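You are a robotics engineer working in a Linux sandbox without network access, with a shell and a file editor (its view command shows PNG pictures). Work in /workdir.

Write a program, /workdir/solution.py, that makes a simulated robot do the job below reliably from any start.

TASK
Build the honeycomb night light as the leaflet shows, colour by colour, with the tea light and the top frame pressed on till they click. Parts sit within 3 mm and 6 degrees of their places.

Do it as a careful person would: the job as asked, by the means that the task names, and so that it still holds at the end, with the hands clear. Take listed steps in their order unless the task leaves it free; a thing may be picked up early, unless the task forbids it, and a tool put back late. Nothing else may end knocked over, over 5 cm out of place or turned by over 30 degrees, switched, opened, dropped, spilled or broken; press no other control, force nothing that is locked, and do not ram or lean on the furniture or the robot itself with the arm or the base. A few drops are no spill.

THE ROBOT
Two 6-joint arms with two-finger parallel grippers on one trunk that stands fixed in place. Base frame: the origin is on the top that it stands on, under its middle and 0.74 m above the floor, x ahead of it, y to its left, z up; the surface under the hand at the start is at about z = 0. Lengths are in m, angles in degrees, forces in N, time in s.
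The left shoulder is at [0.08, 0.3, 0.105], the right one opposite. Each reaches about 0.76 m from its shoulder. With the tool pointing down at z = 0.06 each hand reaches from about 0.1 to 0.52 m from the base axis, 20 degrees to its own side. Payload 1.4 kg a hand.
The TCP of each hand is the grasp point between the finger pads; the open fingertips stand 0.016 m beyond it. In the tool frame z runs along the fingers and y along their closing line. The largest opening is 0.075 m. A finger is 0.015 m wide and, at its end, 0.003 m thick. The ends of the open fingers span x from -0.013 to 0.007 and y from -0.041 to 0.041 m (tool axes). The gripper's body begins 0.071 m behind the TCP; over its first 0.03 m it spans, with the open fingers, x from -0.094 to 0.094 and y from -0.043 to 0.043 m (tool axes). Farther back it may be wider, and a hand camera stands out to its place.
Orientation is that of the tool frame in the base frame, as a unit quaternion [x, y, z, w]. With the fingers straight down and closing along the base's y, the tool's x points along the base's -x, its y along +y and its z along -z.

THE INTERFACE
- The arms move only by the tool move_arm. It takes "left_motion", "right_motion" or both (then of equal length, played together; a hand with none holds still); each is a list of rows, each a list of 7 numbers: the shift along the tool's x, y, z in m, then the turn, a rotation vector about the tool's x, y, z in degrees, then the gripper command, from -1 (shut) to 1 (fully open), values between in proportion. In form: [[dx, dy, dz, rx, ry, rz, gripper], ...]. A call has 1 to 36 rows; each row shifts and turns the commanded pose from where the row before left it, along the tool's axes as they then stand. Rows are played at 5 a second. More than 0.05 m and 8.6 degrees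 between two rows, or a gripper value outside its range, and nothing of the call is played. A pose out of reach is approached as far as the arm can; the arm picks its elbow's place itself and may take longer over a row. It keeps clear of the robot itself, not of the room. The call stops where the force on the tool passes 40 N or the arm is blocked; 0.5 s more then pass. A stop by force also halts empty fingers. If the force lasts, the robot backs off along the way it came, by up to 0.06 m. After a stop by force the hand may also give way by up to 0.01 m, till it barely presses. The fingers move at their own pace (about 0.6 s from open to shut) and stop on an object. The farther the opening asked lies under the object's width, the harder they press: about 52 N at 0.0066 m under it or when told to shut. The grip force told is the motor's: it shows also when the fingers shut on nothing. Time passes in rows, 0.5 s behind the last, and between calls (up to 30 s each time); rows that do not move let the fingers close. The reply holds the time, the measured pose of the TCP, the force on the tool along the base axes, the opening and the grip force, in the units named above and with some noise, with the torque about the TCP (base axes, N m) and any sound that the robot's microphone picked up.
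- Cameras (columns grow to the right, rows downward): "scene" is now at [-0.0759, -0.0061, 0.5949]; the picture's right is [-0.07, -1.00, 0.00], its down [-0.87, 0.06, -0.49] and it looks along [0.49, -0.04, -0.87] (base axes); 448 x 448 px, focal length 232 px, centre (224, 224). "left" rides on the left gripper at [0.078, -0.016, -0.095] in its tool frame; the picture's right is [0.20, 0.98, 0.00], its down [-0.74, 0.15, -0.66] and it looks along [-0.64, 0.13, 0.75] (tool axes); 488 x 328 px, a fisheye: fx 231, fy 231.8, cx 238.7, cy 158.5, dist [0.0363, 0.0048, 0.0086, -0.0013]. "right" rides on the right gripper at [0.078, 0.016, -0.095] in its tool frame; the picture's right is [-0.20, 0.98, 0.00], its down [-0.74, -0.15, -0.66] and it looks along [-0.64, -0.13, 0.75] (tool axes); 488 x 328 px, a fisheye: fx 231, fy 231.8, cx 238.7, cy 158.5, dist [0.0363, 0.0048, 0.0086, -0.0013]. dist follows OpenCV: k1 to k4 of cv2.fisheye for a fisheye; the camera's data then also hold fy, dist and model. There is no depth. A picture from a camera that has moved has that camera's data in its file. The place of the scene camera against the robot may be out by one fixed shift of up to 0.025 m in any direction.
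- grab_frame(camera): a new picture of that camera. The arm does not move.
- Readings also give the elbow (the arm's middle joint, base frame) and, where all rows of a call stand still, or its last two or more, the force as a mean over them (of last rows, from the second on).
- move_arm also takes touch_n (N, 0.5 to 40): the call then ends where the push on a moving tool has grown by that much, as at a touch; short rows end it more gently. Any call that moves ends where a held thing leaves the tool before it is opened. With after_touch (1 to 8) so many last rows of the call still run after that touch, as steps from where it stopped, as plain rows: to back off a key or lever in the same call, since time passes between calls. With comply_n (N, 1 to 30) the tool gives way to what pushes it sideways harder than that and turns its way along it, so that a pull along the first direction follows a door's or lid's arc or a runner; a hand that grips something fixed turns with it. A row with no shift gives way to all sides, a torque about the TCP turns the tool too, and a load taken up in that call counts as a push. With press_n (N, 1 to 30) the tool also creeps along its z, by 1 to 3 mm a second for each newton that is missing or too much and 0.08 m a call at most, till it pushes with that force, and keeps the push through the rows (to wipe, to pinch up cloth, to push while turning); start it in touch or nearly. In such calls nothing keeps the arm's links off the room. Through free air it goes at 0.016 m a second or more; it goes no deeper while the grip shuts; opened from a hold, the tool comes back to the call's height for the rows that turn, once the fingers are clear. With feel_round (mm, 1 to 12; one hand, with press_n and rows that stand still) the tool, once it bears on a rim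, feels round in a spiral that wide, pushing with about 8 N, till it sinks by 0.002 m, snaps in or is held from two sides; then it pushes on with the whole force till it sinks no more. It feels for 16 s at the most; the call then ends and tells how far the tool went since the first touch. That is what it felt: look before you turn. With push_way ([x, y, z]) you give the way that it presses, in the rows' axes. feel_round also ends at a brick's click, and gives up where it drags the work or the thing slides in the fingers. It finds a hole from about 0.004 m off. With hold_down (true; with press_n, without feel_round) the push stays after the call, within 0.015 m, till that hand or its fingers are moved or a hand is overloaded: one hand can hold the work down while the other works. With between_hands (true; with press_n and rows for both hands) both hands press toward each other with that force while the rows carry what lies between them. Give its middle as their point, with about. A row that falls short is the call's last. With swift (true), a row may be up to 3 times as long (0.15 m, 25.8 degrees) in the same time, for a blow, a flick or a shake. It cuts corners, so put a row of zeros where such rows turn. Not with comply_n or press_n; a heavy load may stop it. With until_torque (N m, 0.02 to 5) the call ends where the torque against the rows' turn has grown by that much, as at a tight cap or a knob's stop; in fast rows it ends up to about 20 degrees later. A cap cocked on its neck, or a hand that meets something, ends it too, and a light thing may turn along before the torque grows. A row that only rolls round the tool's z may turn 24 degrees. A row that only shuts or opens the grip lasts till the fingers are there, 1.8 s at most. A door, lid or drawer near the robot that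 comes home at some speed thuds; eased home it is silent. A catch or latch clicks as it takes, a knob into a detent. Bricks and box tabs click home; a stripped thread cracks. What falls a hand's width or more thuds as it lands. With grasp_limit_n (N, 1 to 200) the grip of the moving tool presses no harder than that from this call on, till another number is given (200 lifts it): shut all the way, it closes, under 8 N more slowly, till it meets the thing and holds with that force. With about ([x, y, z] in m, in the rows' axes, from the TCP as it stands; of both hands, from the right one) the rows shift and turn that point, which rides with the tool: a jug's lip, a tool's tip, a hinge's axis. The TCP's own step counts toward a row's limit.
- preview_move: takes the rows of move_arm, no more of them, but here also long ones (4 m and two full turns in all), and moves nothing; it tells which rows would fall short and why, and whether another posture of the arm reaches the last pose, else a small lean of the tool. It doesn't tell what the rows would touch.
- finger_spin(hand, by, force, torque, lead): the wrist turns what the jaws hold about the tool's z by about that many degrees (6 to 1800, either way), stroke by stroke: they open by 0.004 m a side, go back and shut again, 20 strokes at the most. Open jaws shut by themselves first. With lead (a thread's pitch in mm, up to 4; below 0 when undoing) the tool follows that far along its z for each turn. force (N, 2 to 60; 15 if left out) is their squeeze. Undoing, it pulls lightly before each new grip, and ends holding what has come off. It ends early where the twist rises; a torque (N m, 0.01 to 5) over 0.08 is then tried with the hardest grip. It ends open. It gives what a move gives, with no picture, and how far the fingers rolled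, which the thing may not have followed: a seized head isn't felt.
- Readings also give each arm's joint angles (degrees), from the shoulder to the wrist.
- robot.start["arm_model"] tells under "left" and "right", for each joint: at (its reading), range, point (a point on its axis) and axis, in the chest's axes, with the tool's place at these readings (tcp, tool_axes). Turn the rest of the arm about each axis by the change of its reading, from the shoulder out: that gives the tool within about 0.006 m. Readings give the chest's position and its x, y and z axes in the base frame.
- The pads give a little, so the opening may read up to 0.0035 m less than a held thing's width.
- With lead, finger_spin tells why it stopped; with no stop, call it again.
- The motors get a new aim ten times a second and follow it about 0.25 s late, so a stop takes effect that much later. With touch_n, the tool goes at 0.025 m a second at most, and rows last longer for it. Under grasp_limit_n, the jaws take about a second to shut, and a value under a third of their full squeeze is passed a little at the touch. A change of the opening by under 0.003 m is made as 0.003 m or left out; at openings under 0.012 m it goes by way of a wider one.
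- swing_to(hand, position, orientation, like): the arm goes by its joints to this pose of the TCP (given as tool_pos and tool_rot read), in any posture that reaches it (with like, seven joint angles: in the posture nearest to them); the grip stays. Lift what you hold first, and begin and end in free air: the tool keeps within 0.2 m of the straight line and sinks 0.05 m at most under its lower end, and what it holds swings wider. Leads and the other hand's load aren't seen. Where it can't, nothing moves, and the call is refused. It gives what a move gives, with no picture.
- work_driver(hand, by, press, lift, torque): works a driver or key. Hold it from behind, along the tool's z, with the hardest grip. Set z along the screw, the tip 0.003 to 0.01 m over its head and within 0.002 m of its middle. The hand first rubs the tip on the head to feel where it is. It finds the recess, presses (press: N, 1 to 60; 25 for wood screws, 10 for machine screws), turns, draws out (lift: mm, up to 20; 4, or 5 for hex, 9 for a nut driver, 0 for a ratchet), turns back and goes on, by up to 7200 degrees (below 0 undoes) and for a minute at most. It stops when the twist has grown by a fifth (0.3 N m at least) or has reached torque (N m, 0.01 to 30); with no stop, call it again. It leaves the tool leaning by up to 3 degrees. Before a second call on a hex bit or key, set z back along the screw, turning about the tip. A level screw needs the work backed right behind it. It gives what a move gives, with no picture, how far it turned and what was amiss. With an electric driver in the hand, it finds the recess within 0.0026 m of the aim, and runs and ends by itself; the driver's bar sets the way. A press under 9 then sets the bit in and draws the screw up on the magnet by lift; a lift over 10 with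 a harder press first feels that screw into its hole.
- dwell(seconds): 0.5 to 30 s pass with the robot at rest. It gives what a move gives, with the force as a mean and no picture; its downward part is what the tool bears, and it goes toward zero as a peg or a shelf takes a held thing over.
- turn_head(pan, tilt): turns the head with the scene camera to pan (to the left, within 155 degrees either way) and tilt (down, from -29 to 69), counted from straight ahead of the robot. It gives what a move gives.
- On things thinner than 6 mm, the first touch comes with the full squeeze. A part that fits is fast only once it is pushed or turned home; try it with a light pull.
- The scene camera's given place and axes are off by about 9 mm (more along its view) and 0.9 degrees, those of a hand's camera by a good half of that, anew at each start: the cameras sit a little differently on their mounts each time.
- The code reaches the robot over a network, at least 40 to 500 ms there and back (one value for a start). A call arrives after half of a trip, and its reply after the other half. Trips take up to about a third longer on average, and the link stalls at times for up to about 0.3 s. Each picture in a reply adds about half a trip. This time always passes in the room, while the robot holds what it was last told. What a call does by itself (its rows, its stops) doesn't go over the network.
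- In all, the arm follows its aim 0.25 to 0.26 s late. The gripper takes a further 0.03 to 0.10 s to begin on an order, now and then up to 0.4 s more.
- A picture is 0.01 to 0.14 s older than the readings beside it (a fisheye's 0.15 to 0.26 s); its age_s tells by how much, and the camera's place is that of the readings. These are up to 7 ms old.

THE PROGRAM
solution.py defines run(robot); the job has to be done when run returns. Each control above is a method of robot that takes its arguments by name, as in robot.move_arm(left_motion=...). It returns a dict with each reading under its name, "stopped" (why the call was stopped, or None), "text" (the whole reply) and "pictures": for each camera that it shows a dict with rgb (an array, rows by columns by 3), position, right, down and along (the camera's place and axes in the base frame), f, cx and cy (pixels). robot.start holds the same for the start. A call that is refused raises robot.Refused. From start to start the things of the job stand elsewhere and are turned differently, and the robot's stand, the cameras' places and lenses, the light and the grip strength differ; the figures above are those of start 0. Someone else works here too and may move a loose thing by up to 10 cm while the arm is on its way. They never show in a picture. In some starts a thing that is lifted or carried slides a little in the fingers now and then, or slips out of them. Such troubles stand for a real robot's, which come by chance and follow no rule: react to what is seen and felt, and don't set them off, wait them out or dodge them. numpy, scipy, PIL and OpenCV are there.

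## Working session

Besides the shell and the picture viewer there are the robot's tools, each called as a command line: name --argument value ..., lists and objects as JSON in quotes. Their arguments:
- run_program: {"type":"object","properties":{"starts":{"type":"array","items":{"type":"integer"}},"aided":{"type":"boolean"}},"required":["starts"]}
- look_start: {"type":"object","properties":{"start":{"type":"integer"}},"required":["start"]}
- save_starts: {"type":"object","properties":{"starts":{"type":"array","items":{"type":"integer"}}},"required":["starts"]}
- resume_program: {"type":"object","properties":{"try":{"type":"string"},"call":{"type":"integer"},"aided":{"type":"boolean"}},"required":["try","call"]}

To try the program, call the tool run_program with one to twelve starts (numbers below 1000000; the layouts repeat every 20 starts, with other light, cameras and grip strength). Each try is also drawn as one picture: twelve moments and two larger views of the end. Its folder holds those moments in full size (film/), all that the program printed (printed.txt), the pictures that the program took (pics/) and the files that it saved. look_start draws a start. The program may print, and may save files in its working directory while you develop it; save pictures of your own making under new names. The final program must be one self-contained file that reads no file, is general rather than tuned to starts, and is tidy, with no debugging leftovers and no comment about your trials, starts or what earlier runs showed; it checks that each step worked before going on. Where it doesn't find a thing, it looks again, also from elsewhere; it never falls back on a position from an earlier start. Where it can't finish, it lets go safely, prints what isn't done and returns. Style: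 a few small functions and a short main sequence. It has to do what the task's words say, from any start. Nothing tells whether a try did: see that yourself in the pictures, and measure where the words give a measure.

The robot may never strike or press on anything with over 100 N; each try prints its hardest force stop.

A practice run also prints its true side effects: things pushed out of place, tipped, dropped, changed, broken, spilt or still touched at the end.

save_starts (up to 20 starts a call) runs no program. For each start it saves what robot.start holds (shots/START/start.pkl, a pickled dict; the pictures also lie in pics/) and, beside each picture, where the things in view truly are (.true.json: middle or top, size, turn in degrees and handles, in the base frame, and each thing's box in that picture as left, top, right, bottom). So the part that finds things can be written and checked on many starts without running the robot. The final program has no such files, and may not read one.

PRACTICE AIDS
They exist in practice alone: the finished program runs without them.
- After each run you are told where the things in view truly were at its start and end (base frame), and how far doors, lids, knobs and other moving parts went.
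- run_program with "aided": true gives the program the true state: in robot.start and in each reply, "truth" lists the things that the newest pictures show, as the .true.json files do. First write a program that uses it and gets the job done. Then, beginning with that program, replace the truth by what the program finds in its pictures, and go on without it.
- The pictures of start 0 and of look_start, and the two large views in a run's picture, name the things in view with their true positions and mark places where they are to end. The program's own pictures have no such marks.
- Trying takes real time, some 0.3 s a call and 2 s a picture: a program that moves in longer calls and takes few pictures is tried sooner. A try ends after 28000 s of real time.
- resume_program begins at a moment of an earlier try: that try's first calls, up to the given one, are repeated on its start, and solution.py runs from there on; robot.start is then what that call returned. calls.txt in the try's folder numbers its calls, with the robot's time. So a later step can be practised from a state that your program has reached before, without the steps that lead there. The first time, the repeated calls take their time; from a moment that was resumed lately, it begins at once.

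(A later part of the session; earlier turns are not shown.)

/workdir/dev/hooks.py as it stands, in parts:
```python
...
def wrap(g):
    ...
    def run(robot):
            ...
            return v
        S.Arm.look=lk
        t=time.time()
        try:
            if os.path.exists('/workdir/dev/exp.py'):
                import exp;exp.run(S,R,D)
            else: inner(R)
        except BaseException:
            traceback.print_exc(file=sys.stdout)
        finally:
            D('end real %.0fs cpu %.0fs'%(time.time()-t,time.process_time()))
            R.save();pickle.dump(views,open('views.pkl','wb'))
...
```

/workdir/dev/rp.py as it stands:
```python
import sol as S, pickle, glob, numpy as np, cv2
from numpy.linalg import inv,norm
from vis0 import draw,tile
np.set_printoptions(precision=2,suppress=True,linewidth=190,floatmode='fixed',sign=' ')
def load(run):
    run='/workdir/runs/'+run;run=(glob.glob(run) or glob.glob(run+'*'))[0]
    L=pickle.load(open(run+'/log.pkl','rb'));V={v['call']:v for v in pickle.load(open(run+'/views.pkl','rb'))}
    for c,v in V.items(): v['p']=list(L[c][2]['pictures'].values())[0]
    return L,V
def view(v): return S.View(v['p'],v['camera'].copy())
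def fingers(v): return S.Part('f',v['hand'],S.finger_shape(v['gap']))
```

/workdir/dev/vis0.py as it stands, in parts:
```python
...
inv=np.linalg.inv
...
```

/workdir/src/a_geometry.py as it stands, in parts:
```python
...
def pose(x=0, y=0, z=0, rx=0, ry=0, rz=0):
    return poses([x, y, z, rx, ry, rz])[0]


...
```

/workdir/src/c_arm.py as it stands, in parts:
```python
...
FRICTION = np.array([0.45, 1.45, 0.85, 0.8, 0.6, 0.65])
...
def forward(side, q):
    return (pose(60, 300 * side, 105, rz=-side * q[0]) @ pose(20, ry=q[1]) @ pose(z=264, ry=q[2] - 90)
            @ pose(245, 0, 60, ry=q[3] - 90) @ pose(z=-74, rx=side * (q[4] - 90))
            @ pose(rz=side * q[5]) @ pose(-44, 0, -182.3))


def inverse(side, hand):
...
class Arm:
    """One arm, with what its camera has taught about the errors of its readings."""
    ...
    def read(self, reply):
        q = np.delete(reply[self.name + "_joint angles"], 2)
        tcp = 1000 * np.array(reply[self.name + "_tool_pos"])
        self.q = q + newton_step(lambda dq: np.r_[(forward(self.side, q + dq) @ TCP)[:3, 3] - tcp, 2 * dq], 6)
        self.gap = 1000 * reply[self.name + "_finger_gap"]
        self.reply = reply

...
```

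run_program --starts '[0,11,2,3,12,4]' --aided true

```text
start 0: the program ran to its end; ended at 55 s after 27 calls; force stops 0; side effects: none; picture: runs/011_start0/film.png
truly, at the start (base frame, m): dowelled hexagon plate middle [0.304, -0.029, 0.051], turned -87.0 degrees; blue drilled bar middle [0.238, 0.143, 0.031], turned 3.0 degrees; blue drilled bar middle [0.362, -0.152, 0.031], turned 3.0 degrees; blue drilled bar middle [0.343, 0.248, 0.031], turned 3.0 degrees; green drilled bar middle [0.35, 0.098, 0.031], turned 3.0 degrees; green drilled bar middle [0.236, 0.193, 0.031], turned 3.0 degrees; green drilled bar middle [0.254, -0.207, 0.031], turned 3.0 degrees; yellow drilled bar middle [0.234, 0.243, 0.031], turned 3.0 degrees; yellow drilled bar middle [0.364, -0.202, 0.031], turned 3.0 degrees; yellow drilled bar middle [0.348, 0.148, 0.031], turned 3.0 degrees; red drilled bar middle [0.252, -0.157, 0.031], turned 3.0 degrees; red drilled bar middle [0.346, 0.198, 0.031], turned 3.0 degrees; red drilled bar middle [0.24, 0.093, 0.031], turned 3.0 degrees; battery tea light middle [0.269, 0.304, 0.038], turned -87.0 degrees; hexagon top frame middle [0.317, -0.317, 0.032], turned -87.0 degrees; black craft board middle [0.304, -0.029, 0.014], turned -87.0 degrees
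truly, at the end (base frame, m): dowelled hexagon plate middle [0.304, -0.029, 0.051], turned -87.0 degrees; blue drilled bar middle [0.238, 0.143, 0.031], turned 3.0 degrees; blue drilled bar middle [0.362, -0.152, 0.031], turned 3.0 degrees; blue drilled bar middle [0.343, 0.248, 0.031], turned 3.0 degrees; green drilled bar middle [0.35, 0.098, 0.031], turned 3.0 degrees; green drilled bar middle [0.236, 0.193, 0.031], turned 3.0 degrees; green drilled bar middle [0.254, -0.207, 0.031], turned 3.0 degrees; yellow drilled bar middle [0.234, 0.243, 0.031], turned 3.0 degrees; yellow drilled bar middle [0.364, -0.202, 0.031], turned 3.0 degrees; yellow drilled bar middle [0.348, 0.148, 0.031], turned 3.0 degrees; red drilled bar middle [0.252, -0.157, 0.031], turned 3.0 degrees; red drilled bar middle [0.346, 0.198, 0.031], turned 3.0 degrees; red drilled bar middle [0.24, 0.093, 0.031], turned 3.0 degrees; battery tea light middle [0.269, 0.304, 0.038], turned -87.0 degrees; hexagon top frame middle [0.317, -0.317, 0.032], turned -87.0 degrees; black craft board middle [0.304, -0.029, 0.014], turned -87.0 degrees
Traceback (most recent call last):
  File "/workdir/dev/hooks.py", line 44, in run
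    else: inner(R)
          ~~~~~^^^
  File "solution.py", line 897, in run
    put(arm, plate, pick(arm, hints.pop(i), seats.pop(j), plate))
                    ~~~~^^^^^^^^^^^^^^^^^^^^^^^^^^^^^^^^^^^^^^^^
  File "solution.py", line 793, in pick
    arm.steer(part.pose, 20, 1.2)
    ~~~~~~~~~^^^^^^^^^^^^^^^^^^^^
  File "solution.py", line 628, in steer
    self.nudge(np.r_[0, 0, 0, change * (effect >= min(effect.max(), 0.4 * tolerance))])
    ~~~~~~~~~~^^^^^^^^^^^^^^^^^^^^^^^^^^^^^^^^^^^^^^^^^^^^^^^^^^^^^^^^^^^^^^^^^^^^^^^^^
  File "solution.py", line 606, in nudge
    self.play([before + way * self.kick + 1.8 * change, before + change])
    ~~~~~~~~~^^^^^^^^^^^^^^^^^^^^^^^^^^^^^^^^^^^^^^^^^^^^^^^^^^^^^^^^^^^^
  File "solution.py", line 569, in play
    self.read(self.robot.move_arm(**{self.name + "_motion": rows}, **options))
              ~~~~~~~~~~~~~~~~~~~^^^^^^^^^^^^^^^^^^^^^^^^^^^^^^^^^^^^^^^^^^^^
  File "/workdir/dev/base.py", line 52, in f
    t=time.time();r=getattr(s.robot,n)(**k);s.log.append((n,dict(k,tag=s.tag,real=time.time()-t),r));s.after(r);return r
                    ~~~~~~~~~~~~~~~~~~^^^^^
Refused: row 1 steps farther than a row can; nothing moved

start 11: the program ran to its end; ended at 65 s after 27 calls; force stops 0; side effects: none; picture: runs/011_start11/film.png
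truly, at the start (base frame, m): dowelled hexagon plate middle [0.3, -0.025, 0.051], turned -93.0 degrees; blue drilled bar middle [0.251, 0.153, 0.031], turned -3.0 degrees; blue drilled bar middle [0.346, -0.152, 0.031], turned -3.0 degrees; blue drilled bar middle [0.366, 0.247, 0.031], turned -3.0 degrees; green drilled bar middle [0.359, 0.097, 0.031], turned -3.0 degrees; green drilled bar middle [0.254, 0.203, 0.031], turned -3.0 degrees; green drilled bar middle [0.234, -0.197, 0.031], turned -3.0 degrees; yellow drilled bar middle [0.256, 0.253, 0.031], turned -3.0 degrees; yellow drilled bar middle [0.343, -0.202, 0.031], turned -3.0 degrees; yellow drilled bar middle [0.361, 0.147, 0.031], turned -3.0 degrees; red drilled bar middle [0.236, -0.147, 0.031], turned -3.0 degrees; red drilled bar middle [0.364, 0.197, 0.031], turned -3.0 degrees; red drilled bar middle [0.249, 0.103, 0.031], turned -3.0 degrees; battery tea light middle [0.297, 0.311, 0.038], turned -93.0 degrees; hexagon top frame middle [0.286, -0.313, 0.032], turned -93.0 degrees; black craft board middle [0.3, -0.025, 0.014], turned -93.0 degrees
truly, at the end (base frame, m): dowelled hexagon plate middle [0.3, -0.025, 0.051], turned -93.0 degrees; blue drilled bar middle [0.251, 0.153, 0.031], turned -3.0 degrees; blue drilled bar middle [0.346, -0.152, 0.031], turned -3.0 degrees; blue drilled bar middle [0.366, 0.247, 0.031], turned -3.0 degrees; green drilled bar middle [0.359, 0.097, 0.031], turned -3.0 degrees; green drilled bar middle [0.254, 0.203, 0.031], turned -3.0 degrees; green drilled bar middle [0.234, -0.197, 0.031], turned -3.0 degrees; yellow drilled bar middle [0.256, 0.253, 0.031], turned -3.0 degrees; yellow drilled bar middle [0.343, -0.202, 0.031], turned -3.0 degrees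; yellow drilled bar middle [0.361, 0.147, 0.031], turned -3.0 degrees; red drilled bar middle [0.236, -0.147, 0.031], turned -3.0 degrees; red drilled bar middle [0.364, 0.197, 0.031], turned -3.0 degrees; red drilled bar middle [0.249, 0.103, 0.031], turned -3.0 degrees; battery tea light middle [0.297, 0.311, 0.038], turned -93.0 degrees; hexagon top frame middle [0.286, -0.313, 0.032], turned -93.0 degrees; black craft board middle [0.3, -0.025, 0.014], turned -93.0 degrees
Traceback (most recent call last):
  File "/workdir/dev/hooks.py", line 44, in run
    else: inner(R)
          ~~~~~^^^
  File "solution.py", line 897, in run
    put(arm, plate, pick(arm, hints.pop(i), seats.pop(j), plate))
                    ~~~~^^^^^^^^^^^^^^^^^^^^^^^^^^^^^^^^^^^^^^^^
  File "solution.py", line 793, in pick
    arm.steer(part.pose, 20, 1.2)
    ~~~~~~~~~^^^^^^^^^^^^^^^^^^^^
  File "solution.py", line 628, in steer
    self.nudge(np.r_[0, 0, 0, change * (effect >= min(effect.max(), 0.4 * tolerance))])
    ~~~~~~~~~~^^^^^^^^^^^^^^^^^^^^^^^^^^^^^^^^^^^^^^^^^^^^^^^^^^^^^^^^^^^^^^^^^^^^^^^^^
  File "solution.py", line 606, in nudge
    self.play([before + way * self.kick + 1.8 * change, before + change])
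    ~~~~~~~~~^^^^^^^^^^^^^^^^^^^^^^^^^^^^^^^^^^^^^^^^^^^^^^^^^^^^^^^^^^^^
  File "solution.py", line 569, in play
    self.read(self.robot.move_arm(**{self.name + "_motion": rows}, **options))
              ~~~~~~~~~~~~~~~~~~~^^^^^^^^^^^^^^^^^^^^^^^^^^^^^^^^^^^^^^^^^^^^
  File "/workdir/dev/base.py", line 52, in f
    t=time.time();r=getattr(s.robot,n)(**k);s.log.append((n,dict(k,tag=s.tag,real=time.time()-t),r));s.after(r);return r
                    ~~~~~~~~~~~~~~~~~~^^^^^
Refused: row 1 steps farther than a row can; nothing moved

start 2: the program ran to its end; ended at 577 s after 375 calls; force stops 0; side effects: hc red1 is still touched; picture: runs/011_start2/film.png
truly, at the start (base frame, m): dowelled hexagon plate middle [0.296, -0.177, 0.051], turned -89.0 degrees; blue drilled bar middle [0.234, -0.003, 0.031], turned 1.0 degrees; blue drilled bar middle [0.35, -0.3, 0.031], turned 1.0 degrees; blue drilled bar middle [0.342, 0.099, 0.031], turned 1.0 degrees; green drilled bar middle [0.345, -0.051, 0.031], turned 1.0 degrees; green drilled bar middle [0.233, 0.047, 0.031], turned 1.0 degrees; green drilled bar middle [0.241, -0.353, 0.031], turned 1.0 degrees; yellow drilled bar middle [0.232, 0.097, 0.031], turned 1.0 degrees; yellow drilled bar middle [0.351, -0.35, 0.031], turned 1.0 degrees; yellow drilled bar middle [0.344, -0.001, 0.031], turned 1.0 degrees; red drilled bar middle [0.24, -0.303, 0.031], turned 1.0 degrees; red drilled bar middle [0.343, 0.049, 0.031], turned 1.0 degrees; red drilled bar middle [0.235, -0.053, 0.031], turned 1.0 degrees; battery tea light middle [0.268, 0.158, 0.038], turned -89.0 degrees; hexagon top frame middle [0.302, -0.465, 0.032], turned -89.0 degrees; black craft board middle [0.296, -0.177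, 0.014], turned -89.0 degrees
truly, at the end (base frame, m): dowelled hexagon plate middle [0.277, -0.193, 0.051], turned -89.0 degrees; blue drilled bar middle [0.324, -0.193, 0.032], turned 91.0 degrees; blue drilled bar middle [0.254, -0.234, 0.032], turned -29.0 degrees; blue drilled bar middle [0.253, -0.152, 0.032], turned 31.0 degrees; green drilled bar middle [0.23, -0.193, 0.042], turned -90.0 degrees; green drilled bar middle [0.3, -0.151, 0.042], turned -29.0 degrees; green drilled bar middle [0.301, -0.234, 0.042], turned 31.0 degrees; yellow drilled bar middle [0.253, -0.152, 0.052], turned 30.0 degrees; yellow drilled bar middle [0.324, -0.193, 0.052], turned 91.0 degrees; yellow drilled bar middle [0.254, -0.234, 0.052], turned -30.0 degrees; red drilled bar middle [0.229, -0.193, 0.062], turned 91.0 degrees; red drilled bar middle [0.306, -0.243, 0.103], turned 27.0 degrees; red drilled bar middle [0.3, -0.152, 0.062], turned -29.0 degrees; battery tea light middle [0.277, -0.193, 0.046], turned -58.0 degrees; hexagon top frame middle [0.302, -0.465, 0.032], turned -89.0 degrees; black craft board middle [0.296, -0.177, 0.014], turned -89.0 degrees
Traceback (most recent call last):
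  File "/workdir/dev/hooks.py", line 44, in run
    else: inner(R)
          ~~~~~^^^
  File "solution.py", line 897, in run
    put(arm, plate, pick(arm, hints.pop(i), seats.pop(j), plate))
    ~~~^^^^^^^^^^^^^^^^^^^^^^^^^^^^^^^^^^^^^^^^^^^^^^^^^^^^^^^^^^
  File "solution.py", line 859, in put
    watch(arm, plate, seat, "over")
    ~~~~~^^^^^^^^^^^^^^^^^^^^^^^^^^
  File "solution.py", line 816, in watch
    raise Trouble("lost sight")
<run_path>.Trouble: lost sight

start 3: the program ran to its end; ended at 135 s after 67 calls; force stops 0; side effects: hc blue0 is still touched; picture: runs/011_start3/film.png
truly, at the start (base frame, m): dowelled hexagon plate middle [0.368, -0.013, 0.051], turned -91.0 degrees; blue drilled bar middle [0.314, 0.164, 0.031], turned -1.0 degrees; blue drilled bar middle [0.417, -0.139, 0.031], turned -1.0 degrees; blue drilled bar middle [0.426, 0.261, 0.031], turned -1.0 degrees; green drilled bar middle [0.423, 0.111, 0.031], turned -1.0 degrees; green drilled bar middle [0.315, 0.214, 0.031], turned -1.0 degrees; green drilled bar middle [0.306, -0.186, 0.031], turned -1.0 degrees; yellow drilled bar middle [0.316, 0.264, 0.031], turned -1.0 degrees; yellow drilled bar middle [0.416, -0.189, 0.031], turned -1.0 degrees; yellow drilled bar middle [0.424, 0.161, 0.031], turned -1.0 degrees; red drilled bar middle [0.307, -0.136, 0.031], turned -1.0 degrees; red drilled bar middle [0.425, 0.211, 0.031], turned -1.0 degrees; red drilled bar middle [0.313, 0.114, 0.031], turned -1.0 degrees; battery tea light middle [0.355, 0.323, 0.038], turned -91.0 degrees; hexagon top frame middle [0.362, -0.301, 0.032], turned -91.0 degrees; black craft board middle [0.368, -0.013, 0.014], turned -91.0 degrees
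truly, at the end (base frame, m): dowelled hexagon plate middle [0.368, -0.013, 0.051], turned -91.0 degrees; blue drilled bar middle [0.357, 0.03, 0.098], turned -151.0 degrees; blue drilled bar middle [0.417, -0.139, 0.031], turned -1.0 degrees; blue drilled bar middle [0.426, 0.261, 0.031], turned -1.0 degrees; green drilled bar middle [0.423, 0.111, 0.031], turned -1.0 degrees; green drilled bar middle [0.315, 0.214, 0.031], turned -1.0 degrees; green drilled bar middle [0.306, -0.186, 0.031], turned -1.0 degrees; yellow drilled bar middle [0.316, 0.264, 0.031], turned -1.0 degrees; yellow drilled bar middle [0.416, -0.189, 0.031], turned -1.0 degrees; yellow drilled bar middle [0.424, 0.161, 0.031], turned -1.0 degrees; red drilled bar middle [0.307, -0.136, 0.031], turned -1.0 degrees; red drilled bar middle [0.425, 0.211, 0.031], turned -1.0 degrees; red drilled bar middle [0.313, 0.114, 0.031], turned -1.0 degrees; battery tea light middle [0.368, -0.013, 0.046], turned -94.0 degrees; hexagon top frame middle [0.362, -0.301, 0.032], turned -91.0 degrees; black craft board middle [0.368, -0.013, 0.014], turned -91.0 degrees
Traceback (most recent call last):
  File "/workdir/dev/hooks.py", line 44, in run
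    else: inner(R)
          ~~~~~^^^
  File "solution.py", line 897, in run
    put(arm, plate, pick(arm, hints.pop(i), seats.pop(j), plate))
    ~~~^^^^^^^^^^^^^^^^^^^^^^^^^^^^^^^^^^^^^^^^^^^^^^^^^^^^^^^^^^
  File "solution.py", line 859, in put
    watch(arm, plate, seat, "over")
    ~~~~~^^^^^^^^^^^^^^^^^^^^^^^^^^
  File "solution.py", line 816, in watch
    raise Trouble("lost sight")
<run_path>.Trouble: lost sight

start 12: the program ran to its end; ended at 666 s after 435 calls; force stops 0; side effects: none; picture: runs/011_start12/film.png
truly, at the start (base frame, m): dowelled hexagon plate middle [0.301, 0.019, 0.051], turned -88.0 degrees; blue drilled bar middle [0.238, 0.193, 0.031], turned 2.0 degrees; blue drilled bar middle [0.356, -0.104, 0.031], turned 2.0 degrees; blue drilled bar middle [0.346, 0.296, 0.031], turned 2.0 degrees; green drilled bar middle [0.35, 0.146, 0.031], turned 2.0 degrees; green drilled bar middle [0.237, 0.243, 0.031], turned 2.0 degrees; green drilled bar middle [0.248, -0.157, 0.031], turned 2.0 degrees; yellow drilled bar middle [0.236, 0.293, 0.031], turned 2.0 degrees; yellow drilled bar middle [0.358, -0.154, 0.031], turned 2.0 degrees; yellow drilled bar middle [0.348, 0.196, 0.031], turned 2.0 degrees; red drilled bar middle [0.246, -0.107, 0.031], turned 2.0 degrees; red drilled bar middle [0.347, 0.246, 0.031], turned 2.0 degrees; red drilled bar middle [0.24, 0.143, 0.031], turned 2.0 degrees; battery tea light middle [0.272, 0.354, 0.038], turned -88.0 degrees; hexagon top frame middle [0.309, -0.269, 0.032], turned -88.0 degrees; black craft board middle [0.301, 0.019, 0.014], turned -88.0 degrees
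truly, at the end (base frame, m): dowelled hexagon plate middle [0.293, 0.026, 0.051], turned -88.0 degrees; blue drilled bar middle [0.267, 0.066, 0.032], turned -147.0 degrees; blue drilled bar middle [0.34, 0.028, 0.032], turned 92.0 degrees; blue drilled bar middle [0.271, -0.016, 0.032], turned -27.0 degrees; green drilled bar middle [0.318, -0.014, 0.042], turned 32.0 degrees; green drilled bar middle [0.314, 0.068, 0.042], turned -28.0 degrees; green drilled bar middle [0.246, 0.025, 0.042], turned 92.0 degrees; yellow drilled bar middle [0.34, 0.028, 0.052], turned -88.0 degrees; yellow drilled bar middle [0.268, 0.066, 0.052], turned 32.0 degrees; yellow drilled bar middle [0.271, -0.016, 0.052], turned -28.0 degrees; red drilled bar middle [0.315, 0.068, 0.062], turned -28.0 degrees; red drilled bar middle [0.318, -0.014, 0.062], turned 33.0 degrees; red drilled bar middle [0.245, 0.024, 0.062], turned -87.0 degrees; battery tea light middle [0.293, 0.026, 0.046], turned -89.0 degrees; hexagon top frame middle [0.293, 0.026, 0.074], turned -88.0 degrees

start 4: the program ran to its end; ended at 56 s after 27 calls; force stops 0; side effects: none; picture: runs/011_start4/film.png
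truly, at the start (base frame, m): dowelled hexagon plate middle [0.344, -0.074, 0.051], turned -95.0 degrees; blue drilled bar middle [0.302, 0.105, 0.031], turned -5.0 degrees; blue drilled bar middle [0.385, -0.204, 0.031], turned -5.0 degrees; blue drilled bar middle [0.421, 0.195, 0.031], turned -5.0 degrees; green drilled bar middle [0.408, 0.045, 0.031], turned -5.0 degrees; green drilled bar middle [0.307, 0.155, 0.031], turned -5.0 degrees; green drilled bar middle [0.271, -0.243, 0.031], turned -5.0 degrees; yellow drilled bar middle [0.312, 0.205, 0.031], turned -5.0 degrees; yellow drilled bar middle [0.38, -0.253, 0.031], turned -5.0 degrees; yellow drilled bar middle [0.412, 0.095, 0.031], turned -5.0 degrees; red drilled bar middle [0.275, -0.194, 0.031], turned -5.0 degrees; red drilled bar middle [0.417, 0.145, 0.031], turned -5.0 degrees; red drilled bar middle [0.298, 0.055, 0.031], turned -5.0 degrees; battery tea light middle [0.355, 0.261, 0.038], turned -95.0 degrees; hexagon top frame middle [0.318, -0.361, 0.032], turned -95.0 degrees; black craft board middle [0.344, -0.074, 0.014], turned -95.0 degrees
truly, at the end (base frame, m): dowelled hexagon plate middle [0.344, -0.074, 0.051], turned -95.0 degrees; blue drilled bar middle [0.302, 0.105, 0.031], turned -5.0 degrees; blue drilled bar middle [0.385, -0.204, 0.031], turned -5.0 degrees; blue drilled bar middle [0.421, 0.195, 0.031], turned -5.0 degrees; green drilled bar middle [0.408, 0.045, 0.031], turned -5.0 degrees; green drilled bar middle [0.307, 0.155, 0.031], turned -5.0 degrees; green drilled bar middle [0.271, -0.243, 0.031], turned -5.0 degrees; yellow drilled bar middle [0.312, 0.205, 0.031], turned -5.0 degrees; yellow drilled bar middle [0.38, -0.253, 0.031], turned -5.0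 degrees; yellow drilled bar middle [0.412, 0.095, 0.031], turned -5.0 degrees; red drilled bar middle [0.275, -0.194, 0.031], turned -5.0 degrees; red drilled bar middle [0.417, 0.145, 0.031], turned -5.0 degrees; red drilled bar middle [0.298, 0.055, 0.031], turned -5.0 degrees; battery tea light middle [0.355, 0.261, 0.038], turned -95.0 degrees; hexagon top frame middle [0.318, -0.361, 0.032], turned -95.0 degrees; black craft board middle [0.344, -0.074, 0.014], turned -95.0 degrees
Traceback (most recent call last):
  File "/workdir/dev/hooks.py", line 44, in run
    else: inner(R)
          ~~~~~^^^
  File "solution.py", line 897, in run
    put(arm, plate, pick(arm, hints.pop(i), seats.pop(j), plate))
                    ~~~~^^^^^^^^^^^^^^^^^^^^^^^^^^^^^^^^^^^^^^^^
  File "solution.py", line 793, in pick
    arm.steer(part.pose, 20, 1.2)
    ~~~~~~~~~^^^^^^^^^^^^^^^^^^^^
  File "solution.py", line 628, in steer
    self.nudge(np.r_[0, 0, 0, change * (effect >= min(effect.max(), 0.4 * tolerance))])
    ~~~~~~~~~~^^^^^^^^^^^^^^^^^^^^^^^^^^^^^^^^^^^^^^^^^^^^^^^^^^^^^^^^^^^^^^^^^^^^^^^^^
  File "solution.py", line 606, in nudge
    self.play([before + way * self.kick + 1.8 * change, before + change])
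    ~~~~~~~~~^^^^^^^^^^^^^^^^^^^^^^^^^^^^^^^^^^^^^^^^^^^^^^^^^^^^^^^^^^^^
  File "solution.py", line 569, in play
    self.read(self.robot.move_arm(**{self.name + "_motion": rows}, **options))
              ~~~~~~~~~~~~~~~~~~~^^^^^^^^^^^^^^^^^^^^^^^^^^^^^^^^^^^^^^^^^^^^
  File "/workdir/dev/base.py", line 52, in f
    t=time.time();r=getattr(s.robot,n)(**k);s.log.append((n,dict(k,tag=s.tag,real=time.time()-t),r));s.after(r);return r
                    ~~~~~~~~~~~~~~~~~~^^^^^
Refused: row 1 steps farther than a row can; nothing moved
```

```bash
cd /workdir; sed -i 's/traceback.print_exc(file=sys.stdout)/traceback.print_exc(file=dbg);print("CRASH")/' dev/hooks.py; grep -h "end real" runs/011*/dbg.txt; f(){ sed 's/np.float64//g; s/  */ /g' | cut -c1-175; }; sed -n '12,36p' runs/011_start12/dbg.txt | f; echo ...; tail -28 runs/011_start12/dbg.txt | f; tail -7 runs/011_start2/dbg.txt | f; tail -7 runs/011_start3/dbg.txt | f
```

```text
#26 end real 71s cpu 9s
#26 end real 75s cpu 10s
#435 end real 1201s cpu 30s
#375 end real 1043s cpu 26s
#67 end real 189s cpu 11s
#26 end real 69s cpu 10s
#22 find light [-20.02 345.03 -0.00 0.00 0.00 0.99] 0.9234974 [(0.95)]
#22 plan left [ 0.00 0.00 11.00 0.00 -6.00 0.00] [ 0.00 0.00 8.00 0.00 0.00 0.00]
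#24 at 20 0.97 [-20.04 344.98 -0.00 0.00 -0.00 3.31] rel [-1.16 -0.88 19.73 -0.49 0.44 -2.59]
#26 at 0 0.94 [-20.01 344.99 -0.00 -0.00 -0.00 1.45] rel [-0.93 -1.19 -0.22 -0.42 0.29 1.41]
#28 gap 35.4
#29 closed 0.96 [-19.75 345.63 -0.02 -0.05 -0.03 1.48] grip [-0.54 -0.40 10.87 -0.16 -5.83 -0.19]
#31 look left True jump [ 5.37 2.08 -3.30]
#31 over held 0.98 [ 0.46 0.05 -0.50 -0.00 -0.52 0.00] plate 0.90 [-0.07 10.09 -0.02] REL [ 3.93 2.04 67.60 1.08 -0.52 -0.12]
#33 hover held 0.96 [ 0.43 0.15 -0.50 0.21 -0.38 -0.00] plate 0.89 [-0.11 10.05 -0.05] REL [ 1.73 1.07 10.27 -0.44 -1.06 0.20]
#36 hover held 0.95 [ 0.37 0.08 -0.44 0.02 -0.36 -0.00] plate 0.92 [-0.13 10.03 -0.07] REL [ 1.22 -0.50 10.46 -0.85 -0.87 0.19]
#36 miss [ 0.34 0.46 0.01 -0.07 -0.15 0.19]
#37 F [-1.6, 0.3, 0.2]
#38 dipped held 0.84 [ 1.44 0.25 -1.42 0.21 -1.17 0.00] plate 0.91 [-0.30 10.53 -0.05] REL [ 1.59 0.52 -0.25 0.53 -1.01 0.16]
#39 press 4 [0.3, 0.5, 0.9] [-0.04, 0.0, 0.0] [ 0.04 0.00 0.04 -0.06 0.03 -0.01] [-0.09 -0.15 -0.20]
#40 press 8 [-0.2, -0.1, 3.4] [-0.02, -0.02, -0.02] [-0.07 0.03 0.06 -0.06 0.04 -0.01] [ 0.40 0.45 -0.48]
#41 press 12 [0.0, -1.0, 8.2] [-0.01, -0.01, 0.01] [ 0.00 0.14 0.11 -0.12 0.10 0.00] [ 0.10 0.35 -1.35]
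#42 press 16 [-0.7, 0.3, 11.3] [-0.02, -0.05, 0.01] [ 0.02 0.18 0.11 -0.08 0.13 -0.01] [-0.11 0.52 -1.59]
#43 press 20 [1.0, 1.0, 15.9] [0.04, -0.09, 0.0] [ 0.06 0.26 0.23 -0.21 0.22 -0.00] [-0.19 0.68 -2.62]
#44 TEXT 78.8 ['heard: snap'] None ["left joints allow a turn about the tool's z of", 'heard', 'truth']
#44 press 24 [0.6, 0.6, 20.0] [-0.2, -0.26, 0.0] [-0.01 0.32 0.38 -0.44 0.21 -0.01] [ 0.27 0.83 -3.66]
#46 pressed held 0.97 [-0.29 0.13 0.17 0.27 0.33 -0.00] plate 0.92 [-0.34 10.51 -0.07] REL [ 1.74 0.23 -1.47 0.45 -1.00 0.18]
#49 seated 0.72 [ 0.05 -0.01 -0.48 -0.02 0.26 0.00] plate 0.92 [-0.33 10.54 -0.04]
#51 costs [[1.0, 1.0, 1.0], [1.0, 1.0, 1.0], [1.0, 1.0, 1.0]] 0 0
#53 find blue [ 52.09 -114.98 7.00 -0.00 0.00 -0.01] 0.941418 [(0.95), (0.46)]
#53 plan right [ 0.00 0.00 -1.50 0.00 -6.00 0.00] [ 47.63 0.00 8.00 0.00 0.00 90.00]
...
#395 gap 15.100000000000001
#396 closed 0.88 [ 0.07 -277.96 8.13 0.05 0.15 -0.00] grip [47.37 0.45 0.20 4.83 -5.25 89.69]
#398 over held 0.83 [ 0.04 -0.04 0.05 -0.07 0.08 0.03] plate 0.74 [-7.07 18.00 0.85] REL [-0.28 -0.62 29.67 -0.29 0.21 -0.07]
#400 hover held 0.84 [ 0.04 -0.04 0.04 -0.07 0.02 -0.01] plate 0.74 [-6.82 18.11 0.97] REL [ 0.68 0.62 18.02 0.70 -0.60 -0.19]
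#406 hover held 0.85 [ 0.06 -0.04 0.04 -0.07 -0.03 -0.02] plate 0.74 [-6.98 18.02 0.88] REL [ 0.37 0.02 17.59 0.68 -0.39 0.13]
#406 miss [ 0.33 -0.08 -0.12 0.38 -0.14 0.13]
#407 F [0.4, 1.0, 0.2]
#408 dipped held 0.87 [ 0.06 -0.07 0.07 -0.11 -0.05 -0.02] plate 0.75 [-7.09 18.01 0.88] REL [-0.22 -0.66 13.52 0.20 -0.05 0.10]
#411 hover held 0.85 [ 0.06 -0.03 0.00 -0.08 -0.04 -0.02] plate 0.75 [-7.12 18.09 0.91] REL [ 0.19 -0.37 17.13 0.88 -0.50 0.04]
#411 miss [ 0.15 -0.45 -0.24 0.62 -0.28 0.04]
#412 F [2.2, 1.7, 2.0]
#413 dipped held 0.84 [ 0.06 -0.03 -0.01 -0.07 -0.09 -0.02] plate 0.76 [-7.19 18.15 0.87] REL [-0.16 -0.92 14.11 0.51 -0.16 0.06]
#416 hover held 0.87 [ 0.04 -0.05 0.01 -0.20 -0.03 -0.01] plate 0.74 [-7.15 17.90 0.79] REL [-0.94 0.08 15.46 0.93 -0.72 0.18]
#419 hover held 0.88 [ 0.05 -0.04 0.01 -0.16 -0.07 -0.01] plate 0.73 [-6.96 18.08 0.91] REL [-0.35 -0.33 10.42 0.71 -0.91 0.02]
#419 miss [-0.14 -0.12 -1.06 1.14 -1.27 0.02]
#420 F [-0.4, -1.3, -1.2]
#421 dipped held 0.89 [ 0.06 -0.04 -0.00 -0.16 -0.07 -0.01] plate 0.73 [-6.95 18.04 0.85] REL [-0.35 -0.29 10.31 0.75 -0.89 0.08]
#422 press 4 [0.8, 0.3, 1.0] [-0.03, 0.0, -0.04] [-0.01 0.04 0.68 -0.58 -0.10 0.00] [-0.35 -0.01 -3.32]
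#423 press 8 [1.1, 1.2, 1.5] [-0.09, 0.01, -0.01] [-0.00 0.11 1.28 -0.93 -0.10 -0.00] [-0.97 -0.71 -6.36]
#424 press 12 [-0.6, -1.5, 4.3] [-0.02, 0.27, 0.01] [-0.07 0.31 1.87 -1.34 -0.21 -0.00] [ -1.40 -1.39 -10.43]
#425 press 16 [-0.3, -0.6, 8.4] [-0.02, 0.25, -0.03] [-0.06 0.43 1.89 -1.33 -0.22 0.00] [ -1.62 -1.51 -11.31]
#426 press 20 [2.3, 0.5, 12.7] [-0.02, 0.31, -0.05] [-0.07 0.45 1.97 -1.40 -0.21 0.00] [ -1.52 -1.61 -11.84]
#427 press 24 [-0.9, -3.2, 15.9] [0.18, 0.31, 0.01] [-0.01 0.77 1.96 -1.42 -0.29 -0.00] [ -2.10 -1.25 -14.10]
#428 press 28 [-0.8, -3.8, 19.8] [0.3, 0.25, 0.02] [-0.00 1.09 1.66 -1.24 -0.30 -0.00] [ -2.03 -1.00 -15.07]
#429 press 32 [-0.2, -2.1, 24.7] [0.21, 0.3, -0.05] [ 0.09 1.20 1.72 -1.18 -0.30 0.00] [ -2.93 -0.99 -16.05]
#431 pressed held 0.45 [ 0.27 0.16 -0.25 -1.27 0.25 -0.48] plate 0.71 [-8.25 16.79 0.80] REL [ 0.12 -0.19 0.86 0.08 -0.27 0.12]
#434 seated 0.82 [ 0.00 -0.11 1.88 0.07 0.05 -0.01] plate 0.42 [-8.27 16.88 0.85]
#435 end real 1201s cpu 30s
#357 plan right [ 0.00 0.00 -1.50 0.00 -6.00 0.00] [ 23.82 -41.25 38.00 0.00 0.00 30.00]
#359 at 20 0.90 [ 52.03 215.04 7.00 -0.00 0.00 -0.12] rel [-7.18 -4.28 6.06 -1.17 2.24 0.04]
#361 at 0 0.90 [ 51.99 215.05 7.00 -0.00 0.00 -0.16] rel [-7.58 -4.80 -1.96 -0.52 1.73 0.06]
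#372 gap 15.2
#373 closed 0.21 [ 49.09 218.30 7.00 -0.06 0.00 1.68] grip [ -4.88 -10.72 -3.62 0.30 -4.28 -2.12]
#375 over held 0.20 [-1.43 0.03 2.42 -0.01 0.21 -0.61] plate 0.79 [-19.21 -25.65 -0.63] REL [-3.32 0.99 41.28 0.74 0.42 -1.08]
#375 end real 1043s cpu 26s
#59 at 20 1.00 [-98.12 165.02 7.00 0.00 0.00 -0.07] rel [ 0.24 -1.46 19.32 -0.15 0.35 -0.46]
#61 at 0 0.96 [-98.09 165.00 7.00 0.00 0.00 -0.16] rel [ 1.05 -1.71 -0.18 -0.14 0.28 -0.25]
#63 gap 14.9
#64 closed 0.95 [-97.87 165.51 7.00 0.25 -0.01 -0.15] grip [ 0.34 -0.64 -1.62 0.09 -5.70 -0.25]
#67 look left True jump [-8.88 1.33 -5.21]
#67 over held 0.79 [-0.20 -0.16 0.42 0.03 0.13 -0.06] plate 0.20 [-23.80 -9.83 0.38] REL [ 3.43 -3.38 65.99 -0.39 -0.15 0.24]
#67 end real 189s cpu 11s
```

```bash
cd /workdir && f(){ sed 's/np.float64//g; s/  */ /g' | cut -c1-175; }; for r in 12 2; do grep -h "dipped\|seated\|plan\|TEXT" runs/011_start$r/dbg.txt | sed 's/held \([0-9.]*\) \[[^]]*\]/\1/' | f | awk '{printf "%s%s", $0, ($2=="seated")?"\n":" "}' | sed 's/plan \([lr]\)[a-z]* \[[^]]* \([-0-9.]*\) [-0-9.]*\] \[[^]]*\]/\1 \2/; s/#[0-9]* //2g' | cut -c1-230; done
```

```text
#22 l -6.00 dipped 0.84 plate 0.91 [-0.30 10.53 -0.05] REL [ 1.59 0.52 -0.25 0.53 -1.01 0.16] TEXT 78.8 ['heard: snap'] None ["left joints allow a turn about the tool's z of", 'heard', 'truth'] seated 0.72 [ 0.05 -0.01 -0.48 -0.02
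#53 r -6.00 dipped 0.79 plate 0.95 [-0.31 10.34 0.13] REL [ 0.13 0.50 52.54 0.44 -0.33 0.07] dipped 0.82 plate 0.93 [-0.26 10.23 0.02] REL [-0.26 -0.06 49.87 0.58 0.15 0.14] seated 0.96 [ 0.03 -0.03 0.63 0.03 0.14 0.05] plate 0.94
#84 l -6.00 dipped 0.80 plate 0.91 [ 0.19 9.60 0.11] REL [ 0.09 -0.18 47.13 -1.16 -0.57 -0.04] seated 0.92 [ 0.02 -0.08 -0.75 0.13 0.04 -0.10] plate 0.90 [-0.77 11.11 -0.04]
#111 l -6.00 dipped 0.89 plate 0.88 [-1.12 11.11 -0.10] REL [-0.17 0.33 50.66 -0.03 -0.23 0.05] seated 0.75 [ 0.02 -0.00 1.38 0.01 0.07 0.08] plate 0.88 [-2.21 12.98 -0.69]
#136 r -6.00 dipped 0.81 plate 0.89 [-2.11 12.56 -0.47] REL [-0.22 -0.34 38.03 0.05 0.61 -0.21] seated 0.71 [-0.00 -0.08 0.73 0.10 0.09 -0.04] plate 0.84 [-1.82 12.66 -0.56]
#158 l -6.00 dipped 0.95 plate 0.80 [-1.96 13.07 -0.52] REL [-0.15 0.17 39.62 0.11 0.38 -0.23] seated 0.83 [ 0.01 -0.04 0.83 0.06 0.04 -0.18] plate 0.73 [-2.64 14.02 0.17]
#181 l -6.00 dipped 0.84 plate 0.84 [-2.67 13.80 0.27] REL [-0.19 0.44 40.01 0.04 -0.05 -0.19] seated 0.69 [ 0.01 -0.05 -0.66 0.06 0.03 -0.06] plate 0.79 [-3.70 15.27 0.22]
#212 l -6.00 dipped 0.79 plate 0.87 [-3.46 15.30 0.21] REL [-0.25 -0.47 25.58 -0.92 0.45 -0.01] seated 0.96 [ 0.02 -0.03 0.01 0.04 0.08 -0.04] plate 0.81 [-4.33 16.02 0.39]
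#244 r -6.00 dipped 0.81 plate 0.80 [-4.35 15.95 0.44] REL [-0.27 0.28 28.42 -0.36 0.26 -0.07] seated 0.92 [ 0.01 -0.05 0.22 0.08 0.03 -0.01] plate 0.74 [-4.69 15.60 0.59]
#267 l -6.00 dipped 0.88 plate 0.82 [-4.65 15.59 0.56] REL [-0.19 0.34 32.11 0.48 -0.43 -0.04] dipped 0.88 plate 0.81 [-4.68 15.65 0.48] REL [-0.36 0.25 29.65 0.55 -0.39 0.10] seated 0.92 [-0.03 0.15 -0.84 -0.21 -0.07 0.18] plate 
#304 l -6.00 dipped 0.91 plate 0.83 [-5.43 16.59 0.09] REL [-0.60 -0.08 19.40 0.19 0.67 -0.31] seated 0.87 [ 0.00 -0.04 -0.31 0.07 -0.05 -0.27] plate 0.73 [-5.94 17.16 0.53]
#329 l -6.00 dipped 0.81 plate 0.83 [-6.08 17.26 0.56] REL [-0.73 -0.56 18.20 -0.41 1.34 -0.10] seated 0.85 [ 0.03 -0.03 -0.12 0.06 0.13 0.06] plate 0.75 [-6.50 17.72 0.47]
#355 l -6.00 dipped 0.95 plate 0.75 [-6.54 17.56 0.58] REL [-0.13 -0.10 23.38 -0.14 -0.32 0.20] dipped 0.93 plate 0.77 [-6.53 17.55 0.57] REL [ 0.08 0.07 22.21 -0.11 -0.16 0.02] seated 0.75 [-0.03 0.07 -0.45 -0.10 -0.14 0.22] plat
#388 r -4.71 dipped 0.87 plate 0.75 [-7.09 18.01 0.88] REL [-0.22 -0.66 13.52 0.20 -0.05 0.10] dipped 0.84 plate 0.76 [-7.19 18.15 0.87] REL [-0.16 -0.92 14.11 0.51 -0.16 0.06] dipped 0.89 plate 0.73 [-6.95 18.04 0.85] REL [-0.35 
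#22 r -11.72 dipped 0.70 plate 0.87 [ -0.90 -10.59 -0.04] REL [ 0.20 0.11 1.08 0.90 0.40 -0.13] TEXT 93.5 ['heard: snap'] None ["right joints allow a turn about the tool's z of", 'heard', 'truth'] seated 0.81 [ 0.02 -0.00 0.21 -0.
#60 r -6.00 dipped 0.80 plate 0.92 [ 1.49 -12.49 -0.40] REL [-0.11 0.17 47.80 0.86 0.06 0.03] seated 0.94 [-0.01 0.02 -1.01 -0.03 -0.08 0.07] plate 0.96 [ -0.67 -13.90 -0.40]
#83 r -6.00 dipped 0.81 plate 0.89 [ -1.51 -13.89 -0.39] REL [-0.48 0.23 48.38 -1.06 1.52 0.75] seated 0.76 [ 0.05 0.12 0.66 -0.17 0.15 0.07] plate 0.89 [ -5.13 -15.39 0.02]
#105 r -6.00 dipped 0.78 plate 0.86 [ -5.46 -15.58 0.28] REL [-0.02 -0.37 47.17 -0.40 0.92 -0.40] seated 0.81 [-0.02 -0.07 -0.62 0.09 -0.05 -0.01] plate 0.89 [ -6.67 -16.50 0.94]
#140 r -6.00 dipped 0.70 plate 0.89 [ -6.72 -16.60 0.87] REL [-0.43 -0.38 36.92 -0.90 0.40 -0.09] seated 0.73 [ 0.02 0.09 -0.03 -0.13 0.02 -0.01] plate 0.80 [ -8.49 -17.35 0.90]
#168 r -6.00 dipped 0.92 plate 0.90 [ -9.01 -17.21 1.26] REL [ 0.44 -0.36 37.05 -1.21 -0.71 -0.17] seated 0.96 [ 0.01 -0.05 0.19 0.06 0.11 0.09] plate 0.80 [-11.35 -17.90 1.32]
#193 r -6.00 dipped 0.84 plate 0.88 [-11.59 -18.07 1.21] REL [-0.51 0.05 37.73 1.25 0.89 0.28] seated 0.73 [-0.03 -0.09 -0.25 0.12 -0.05 -0.04] plate 0.74 [-13.11 -20.07 0.84]
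#221 r -6.00 dipped 0.81 plate 0.85 [-13.43 -20.22 0.58] REL [-0.38 0.39 27.16 1.17 -0.02 0.12] seated 0.92 [-0.04 -0.10 -0.46 0.14 -0.18 -0.14] plate 0.77 [-14.46 -21.45 0.34]
#249 r -6.00 dipped 0.84 plate 0.82 [-14.31 -21.44 0.02] REL [-0.54 -0.26 27.95 0.27 0.96 0.08] seated 0.86 [ 0.02 -0.02 0.18 0.04 0.03 -0.30] plate 0.75 [-15.01 -22.26 0.60]
#274 r -6.00 dipped 0.85 plate 0.84 [-15.30 -22.70 0.20] REL [-0.18 -0.47 26.68 -0.79 1.24 0.08] seated 0.91 [ 0.02 0.08 -0.06 -0.12 -0.02 0.08] plate 0.72 [-16.48 -23.30 0.16]
#294 r -6.00 dipped 0.91 plate 0.81 [-16.46 -23.39 -0.17] REL [-0.35 -0.19 19.35 0.55 0.75 -0.06] seated 0.89 [-0.01 -0.13 0.33 0.19 0.05 0.02] plate 0.71 [-17.07 -24.43 -0.56]
#319 r -6.00 TEXT 509.4 ["right hand out of reach, approached as far as the arm can: row 2 (row 2: the arm would meet the robot's body; short by 0.003 m and 0.0 degrees)"] None ['righ dipped 0.94 plate 0.79 [-17.91 -24.95 -0.78] R
#357 r -6.00 
```

```bash
cd /workdir && grep -h "TEXT" runs/011_start2/dbg.txt | tail -n +2 | cut -c1-420; cat > dev/t7.py <<'E'
from rp import *
import sys
def moves(run,h):
    L=pickle.load(open(f'/workdir/runs/{run}/log.pkl','rb'))
    class R: start=L[0][2]
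    a=S.Arm(R,h);C=a.command@S.TCP;out=[]
    for i,(n,k,r) in enumerate(L[1:],1):
        if n!='move_arm' or h+'_motion' not in k: continue
        qs=[]
        for row in k[h+'_motion']: C=C@S.pose(*np.array(row[:6])*[1000,1000,1000,1,1,1]);qs.append(S.inverse(a.side,C@inv(S.TCP)))
        q0=a.q;a.read(r);out.append((i,q0,np.array(qs),a.q,a.gap))
        if 'out of reach' in r['text']: print(i,q0,np.array(qs)[:4],a.q,r[h+'_tool_pos'],r['clock']-[x[2]['clock'] for x in L[:i] if 'clock' in x[2]][-1],len(qs));break
    return out
if __name__=='__main__':
  for run,h in (('011_start12','left'),('011_start12','right'),('011_start2','right'),('011_start3','left'),('009_start0','left')):
    M=[m for m in moves(run,h) if len(m[2])>3 and abs(m[2][-2]-m[2][-3]).max()<1e-3 and (abs(m[2][-2]-m[2][-1])>.3).sum()>2]
    lead=np.array([m[2][-2]-m[2][-1] for m in M]);need=np.array([m[2][-2]-m[3] for m in M]);q=np.array([m[3] for m in M])
    r=np.array([np.hypot(*(S.forward(1,x)[:2,3]-[60,300])) for x in q])
    print(run,h,len(M))
    for s in (1,-1):
        o=''
        for j in range(6):
            k=lead[:,j]*s>.95*S.FRICTION[j];f=np.polyfit((r[k]-330)/100,need[k,j],1)
            o+=' | %5.2f sd%.2f sl%5.2f'%(f[1],np.std(need[k,j]-np.polyval(f,(r[k]-330)/100)),f[0])
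        print(o)
E
python3 dev/t7.py
```

```text
#322 TEXT 509.4 ["right hand out of reach, approached as far as the arm can: row 2 (row 2: the arm would meet the robot's body; short by 0.003 m and 0.0 degrees)"] None ['right hand out of reach, approached as far as the arm can', "right joints allow a turn about the tool's z of", 'truth']
011_start12 left 81
 |  0.50 sd0.14 sl-0.07 |  1.20 sd0.27 sl 0.41 |  0.62 sd0.30 sl-0.22 |  1.00 sd0.20 sl 0.47 |  0.84 sd0.17 sl-0.08 |  0.89 sd0.20 sl-0.06
 | -0.46 sd0.08 sl-0.09 | -1.50 sd0.15 sl-0.30 | -1.22 sd0.30 sl-0.66 | -0.96 sd0.31 sl 0.10 | -0.92 sd0.16 sl 0.01 | -0.68 sd0.17 sl-0.11
011_start12 right 41
 |  0.56 sd0.08 sl-0.08 |  1.13 sd0.29 sl 0.41 |  0.73 sd0.45 sl-0.16 |  1.12 sd0.35 sl 0.13 |  0.94 sd0.15 sl-0.01 |  0.94 sd0.20 sl-0.12
 | -0.39 sd0.15 sl 0.08 | -1.36 sd0.19 sl-0.52 | -1.57 sd0.53 sl-0.13 | -0.78 sd0.29 sl-0.02 | -0.90 sd0.15 sl-0.04 | -0.92 sd0.16 sl-0.13
322 [ -0.60 -17.61 133.72  55.24  89.30  -6.60] [[  0.16 -15.76 136.06  51.94  89.63  -5.51]
 [  0.37 -15.29 137.18  50.25  89.93  -5.22]
 [  0.47 -15.06 137.74  49.40  89.95  -5.08]
 [  0.47 -15.06 137.74  49.40  89.95  -5.08]] [ -0.26 -16.32 136.42  52.05  89.36  -6.29] [0.2373, -0.3037, 0.0434] 1.599999999999966 5
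011_start2 right 88
 |  0.56 sd0.18 sl-0.12 |  1.26 sd0.39 sl 0.06 |  0.55 sd0.37 sl-0.17 |  1.05 sd0.42 sl-0.10 |  0.72 sd0.15 sl 0.04 |  0.99 sd0.21 sl-0.08
 | -0.38 sd0.24 sl-0.07 | -1.18 sd0.24 sl-0.36 | -1.61 sd0.64 sl 0.23 | -1.02 sd0.35 sl 0.19 | -0.68 sd0.16 sl 0.03 | -0.89 sd0.25 sl-0.06
011_start3 left 15
 |  0.44 sd0.07 sl 0.06 |  1.01 sd0.16 sl 0.37 |  0.88 sd0.16 sl-0.43 |  0.98 sd0.07 sl 0.06 |  0.81 sd0.08 sl 0.00 |  0.94 sd0.11 sl 0.14
 | -0.51 sd0.03 sl-0.01 |  1.05 sd0.00 sl-9.66 | -0.94 sd0.17 sl-0.40 | -1.08 sd0.12 sl 0.12 | -0.57 sd0.12 sl-0.14 | -1.00 sd0.10 sl 0.15
009_start0 left 21
 |  0.68 sd0.10 sl-0.04 |  1.16 sd0.16 sl 0.34 |  0.91 sd0.19 sl-0.04 |  1.01 sd0.16 sl 0.26 |  0.87 sd0.14 sl-0.08 |  0.94 sd0.12 sl-0.07
 | -0.40 sd0.15 sl-0.09 | -1.31 sd0.07 sl-0.50 | -1.42 sd0.17 sl-0.35 | -1.13 sd0.20 sl 0.03 | -0.66 sd0.06 sl-0.10 | -0.74 sd0.15 sl 0.01
```

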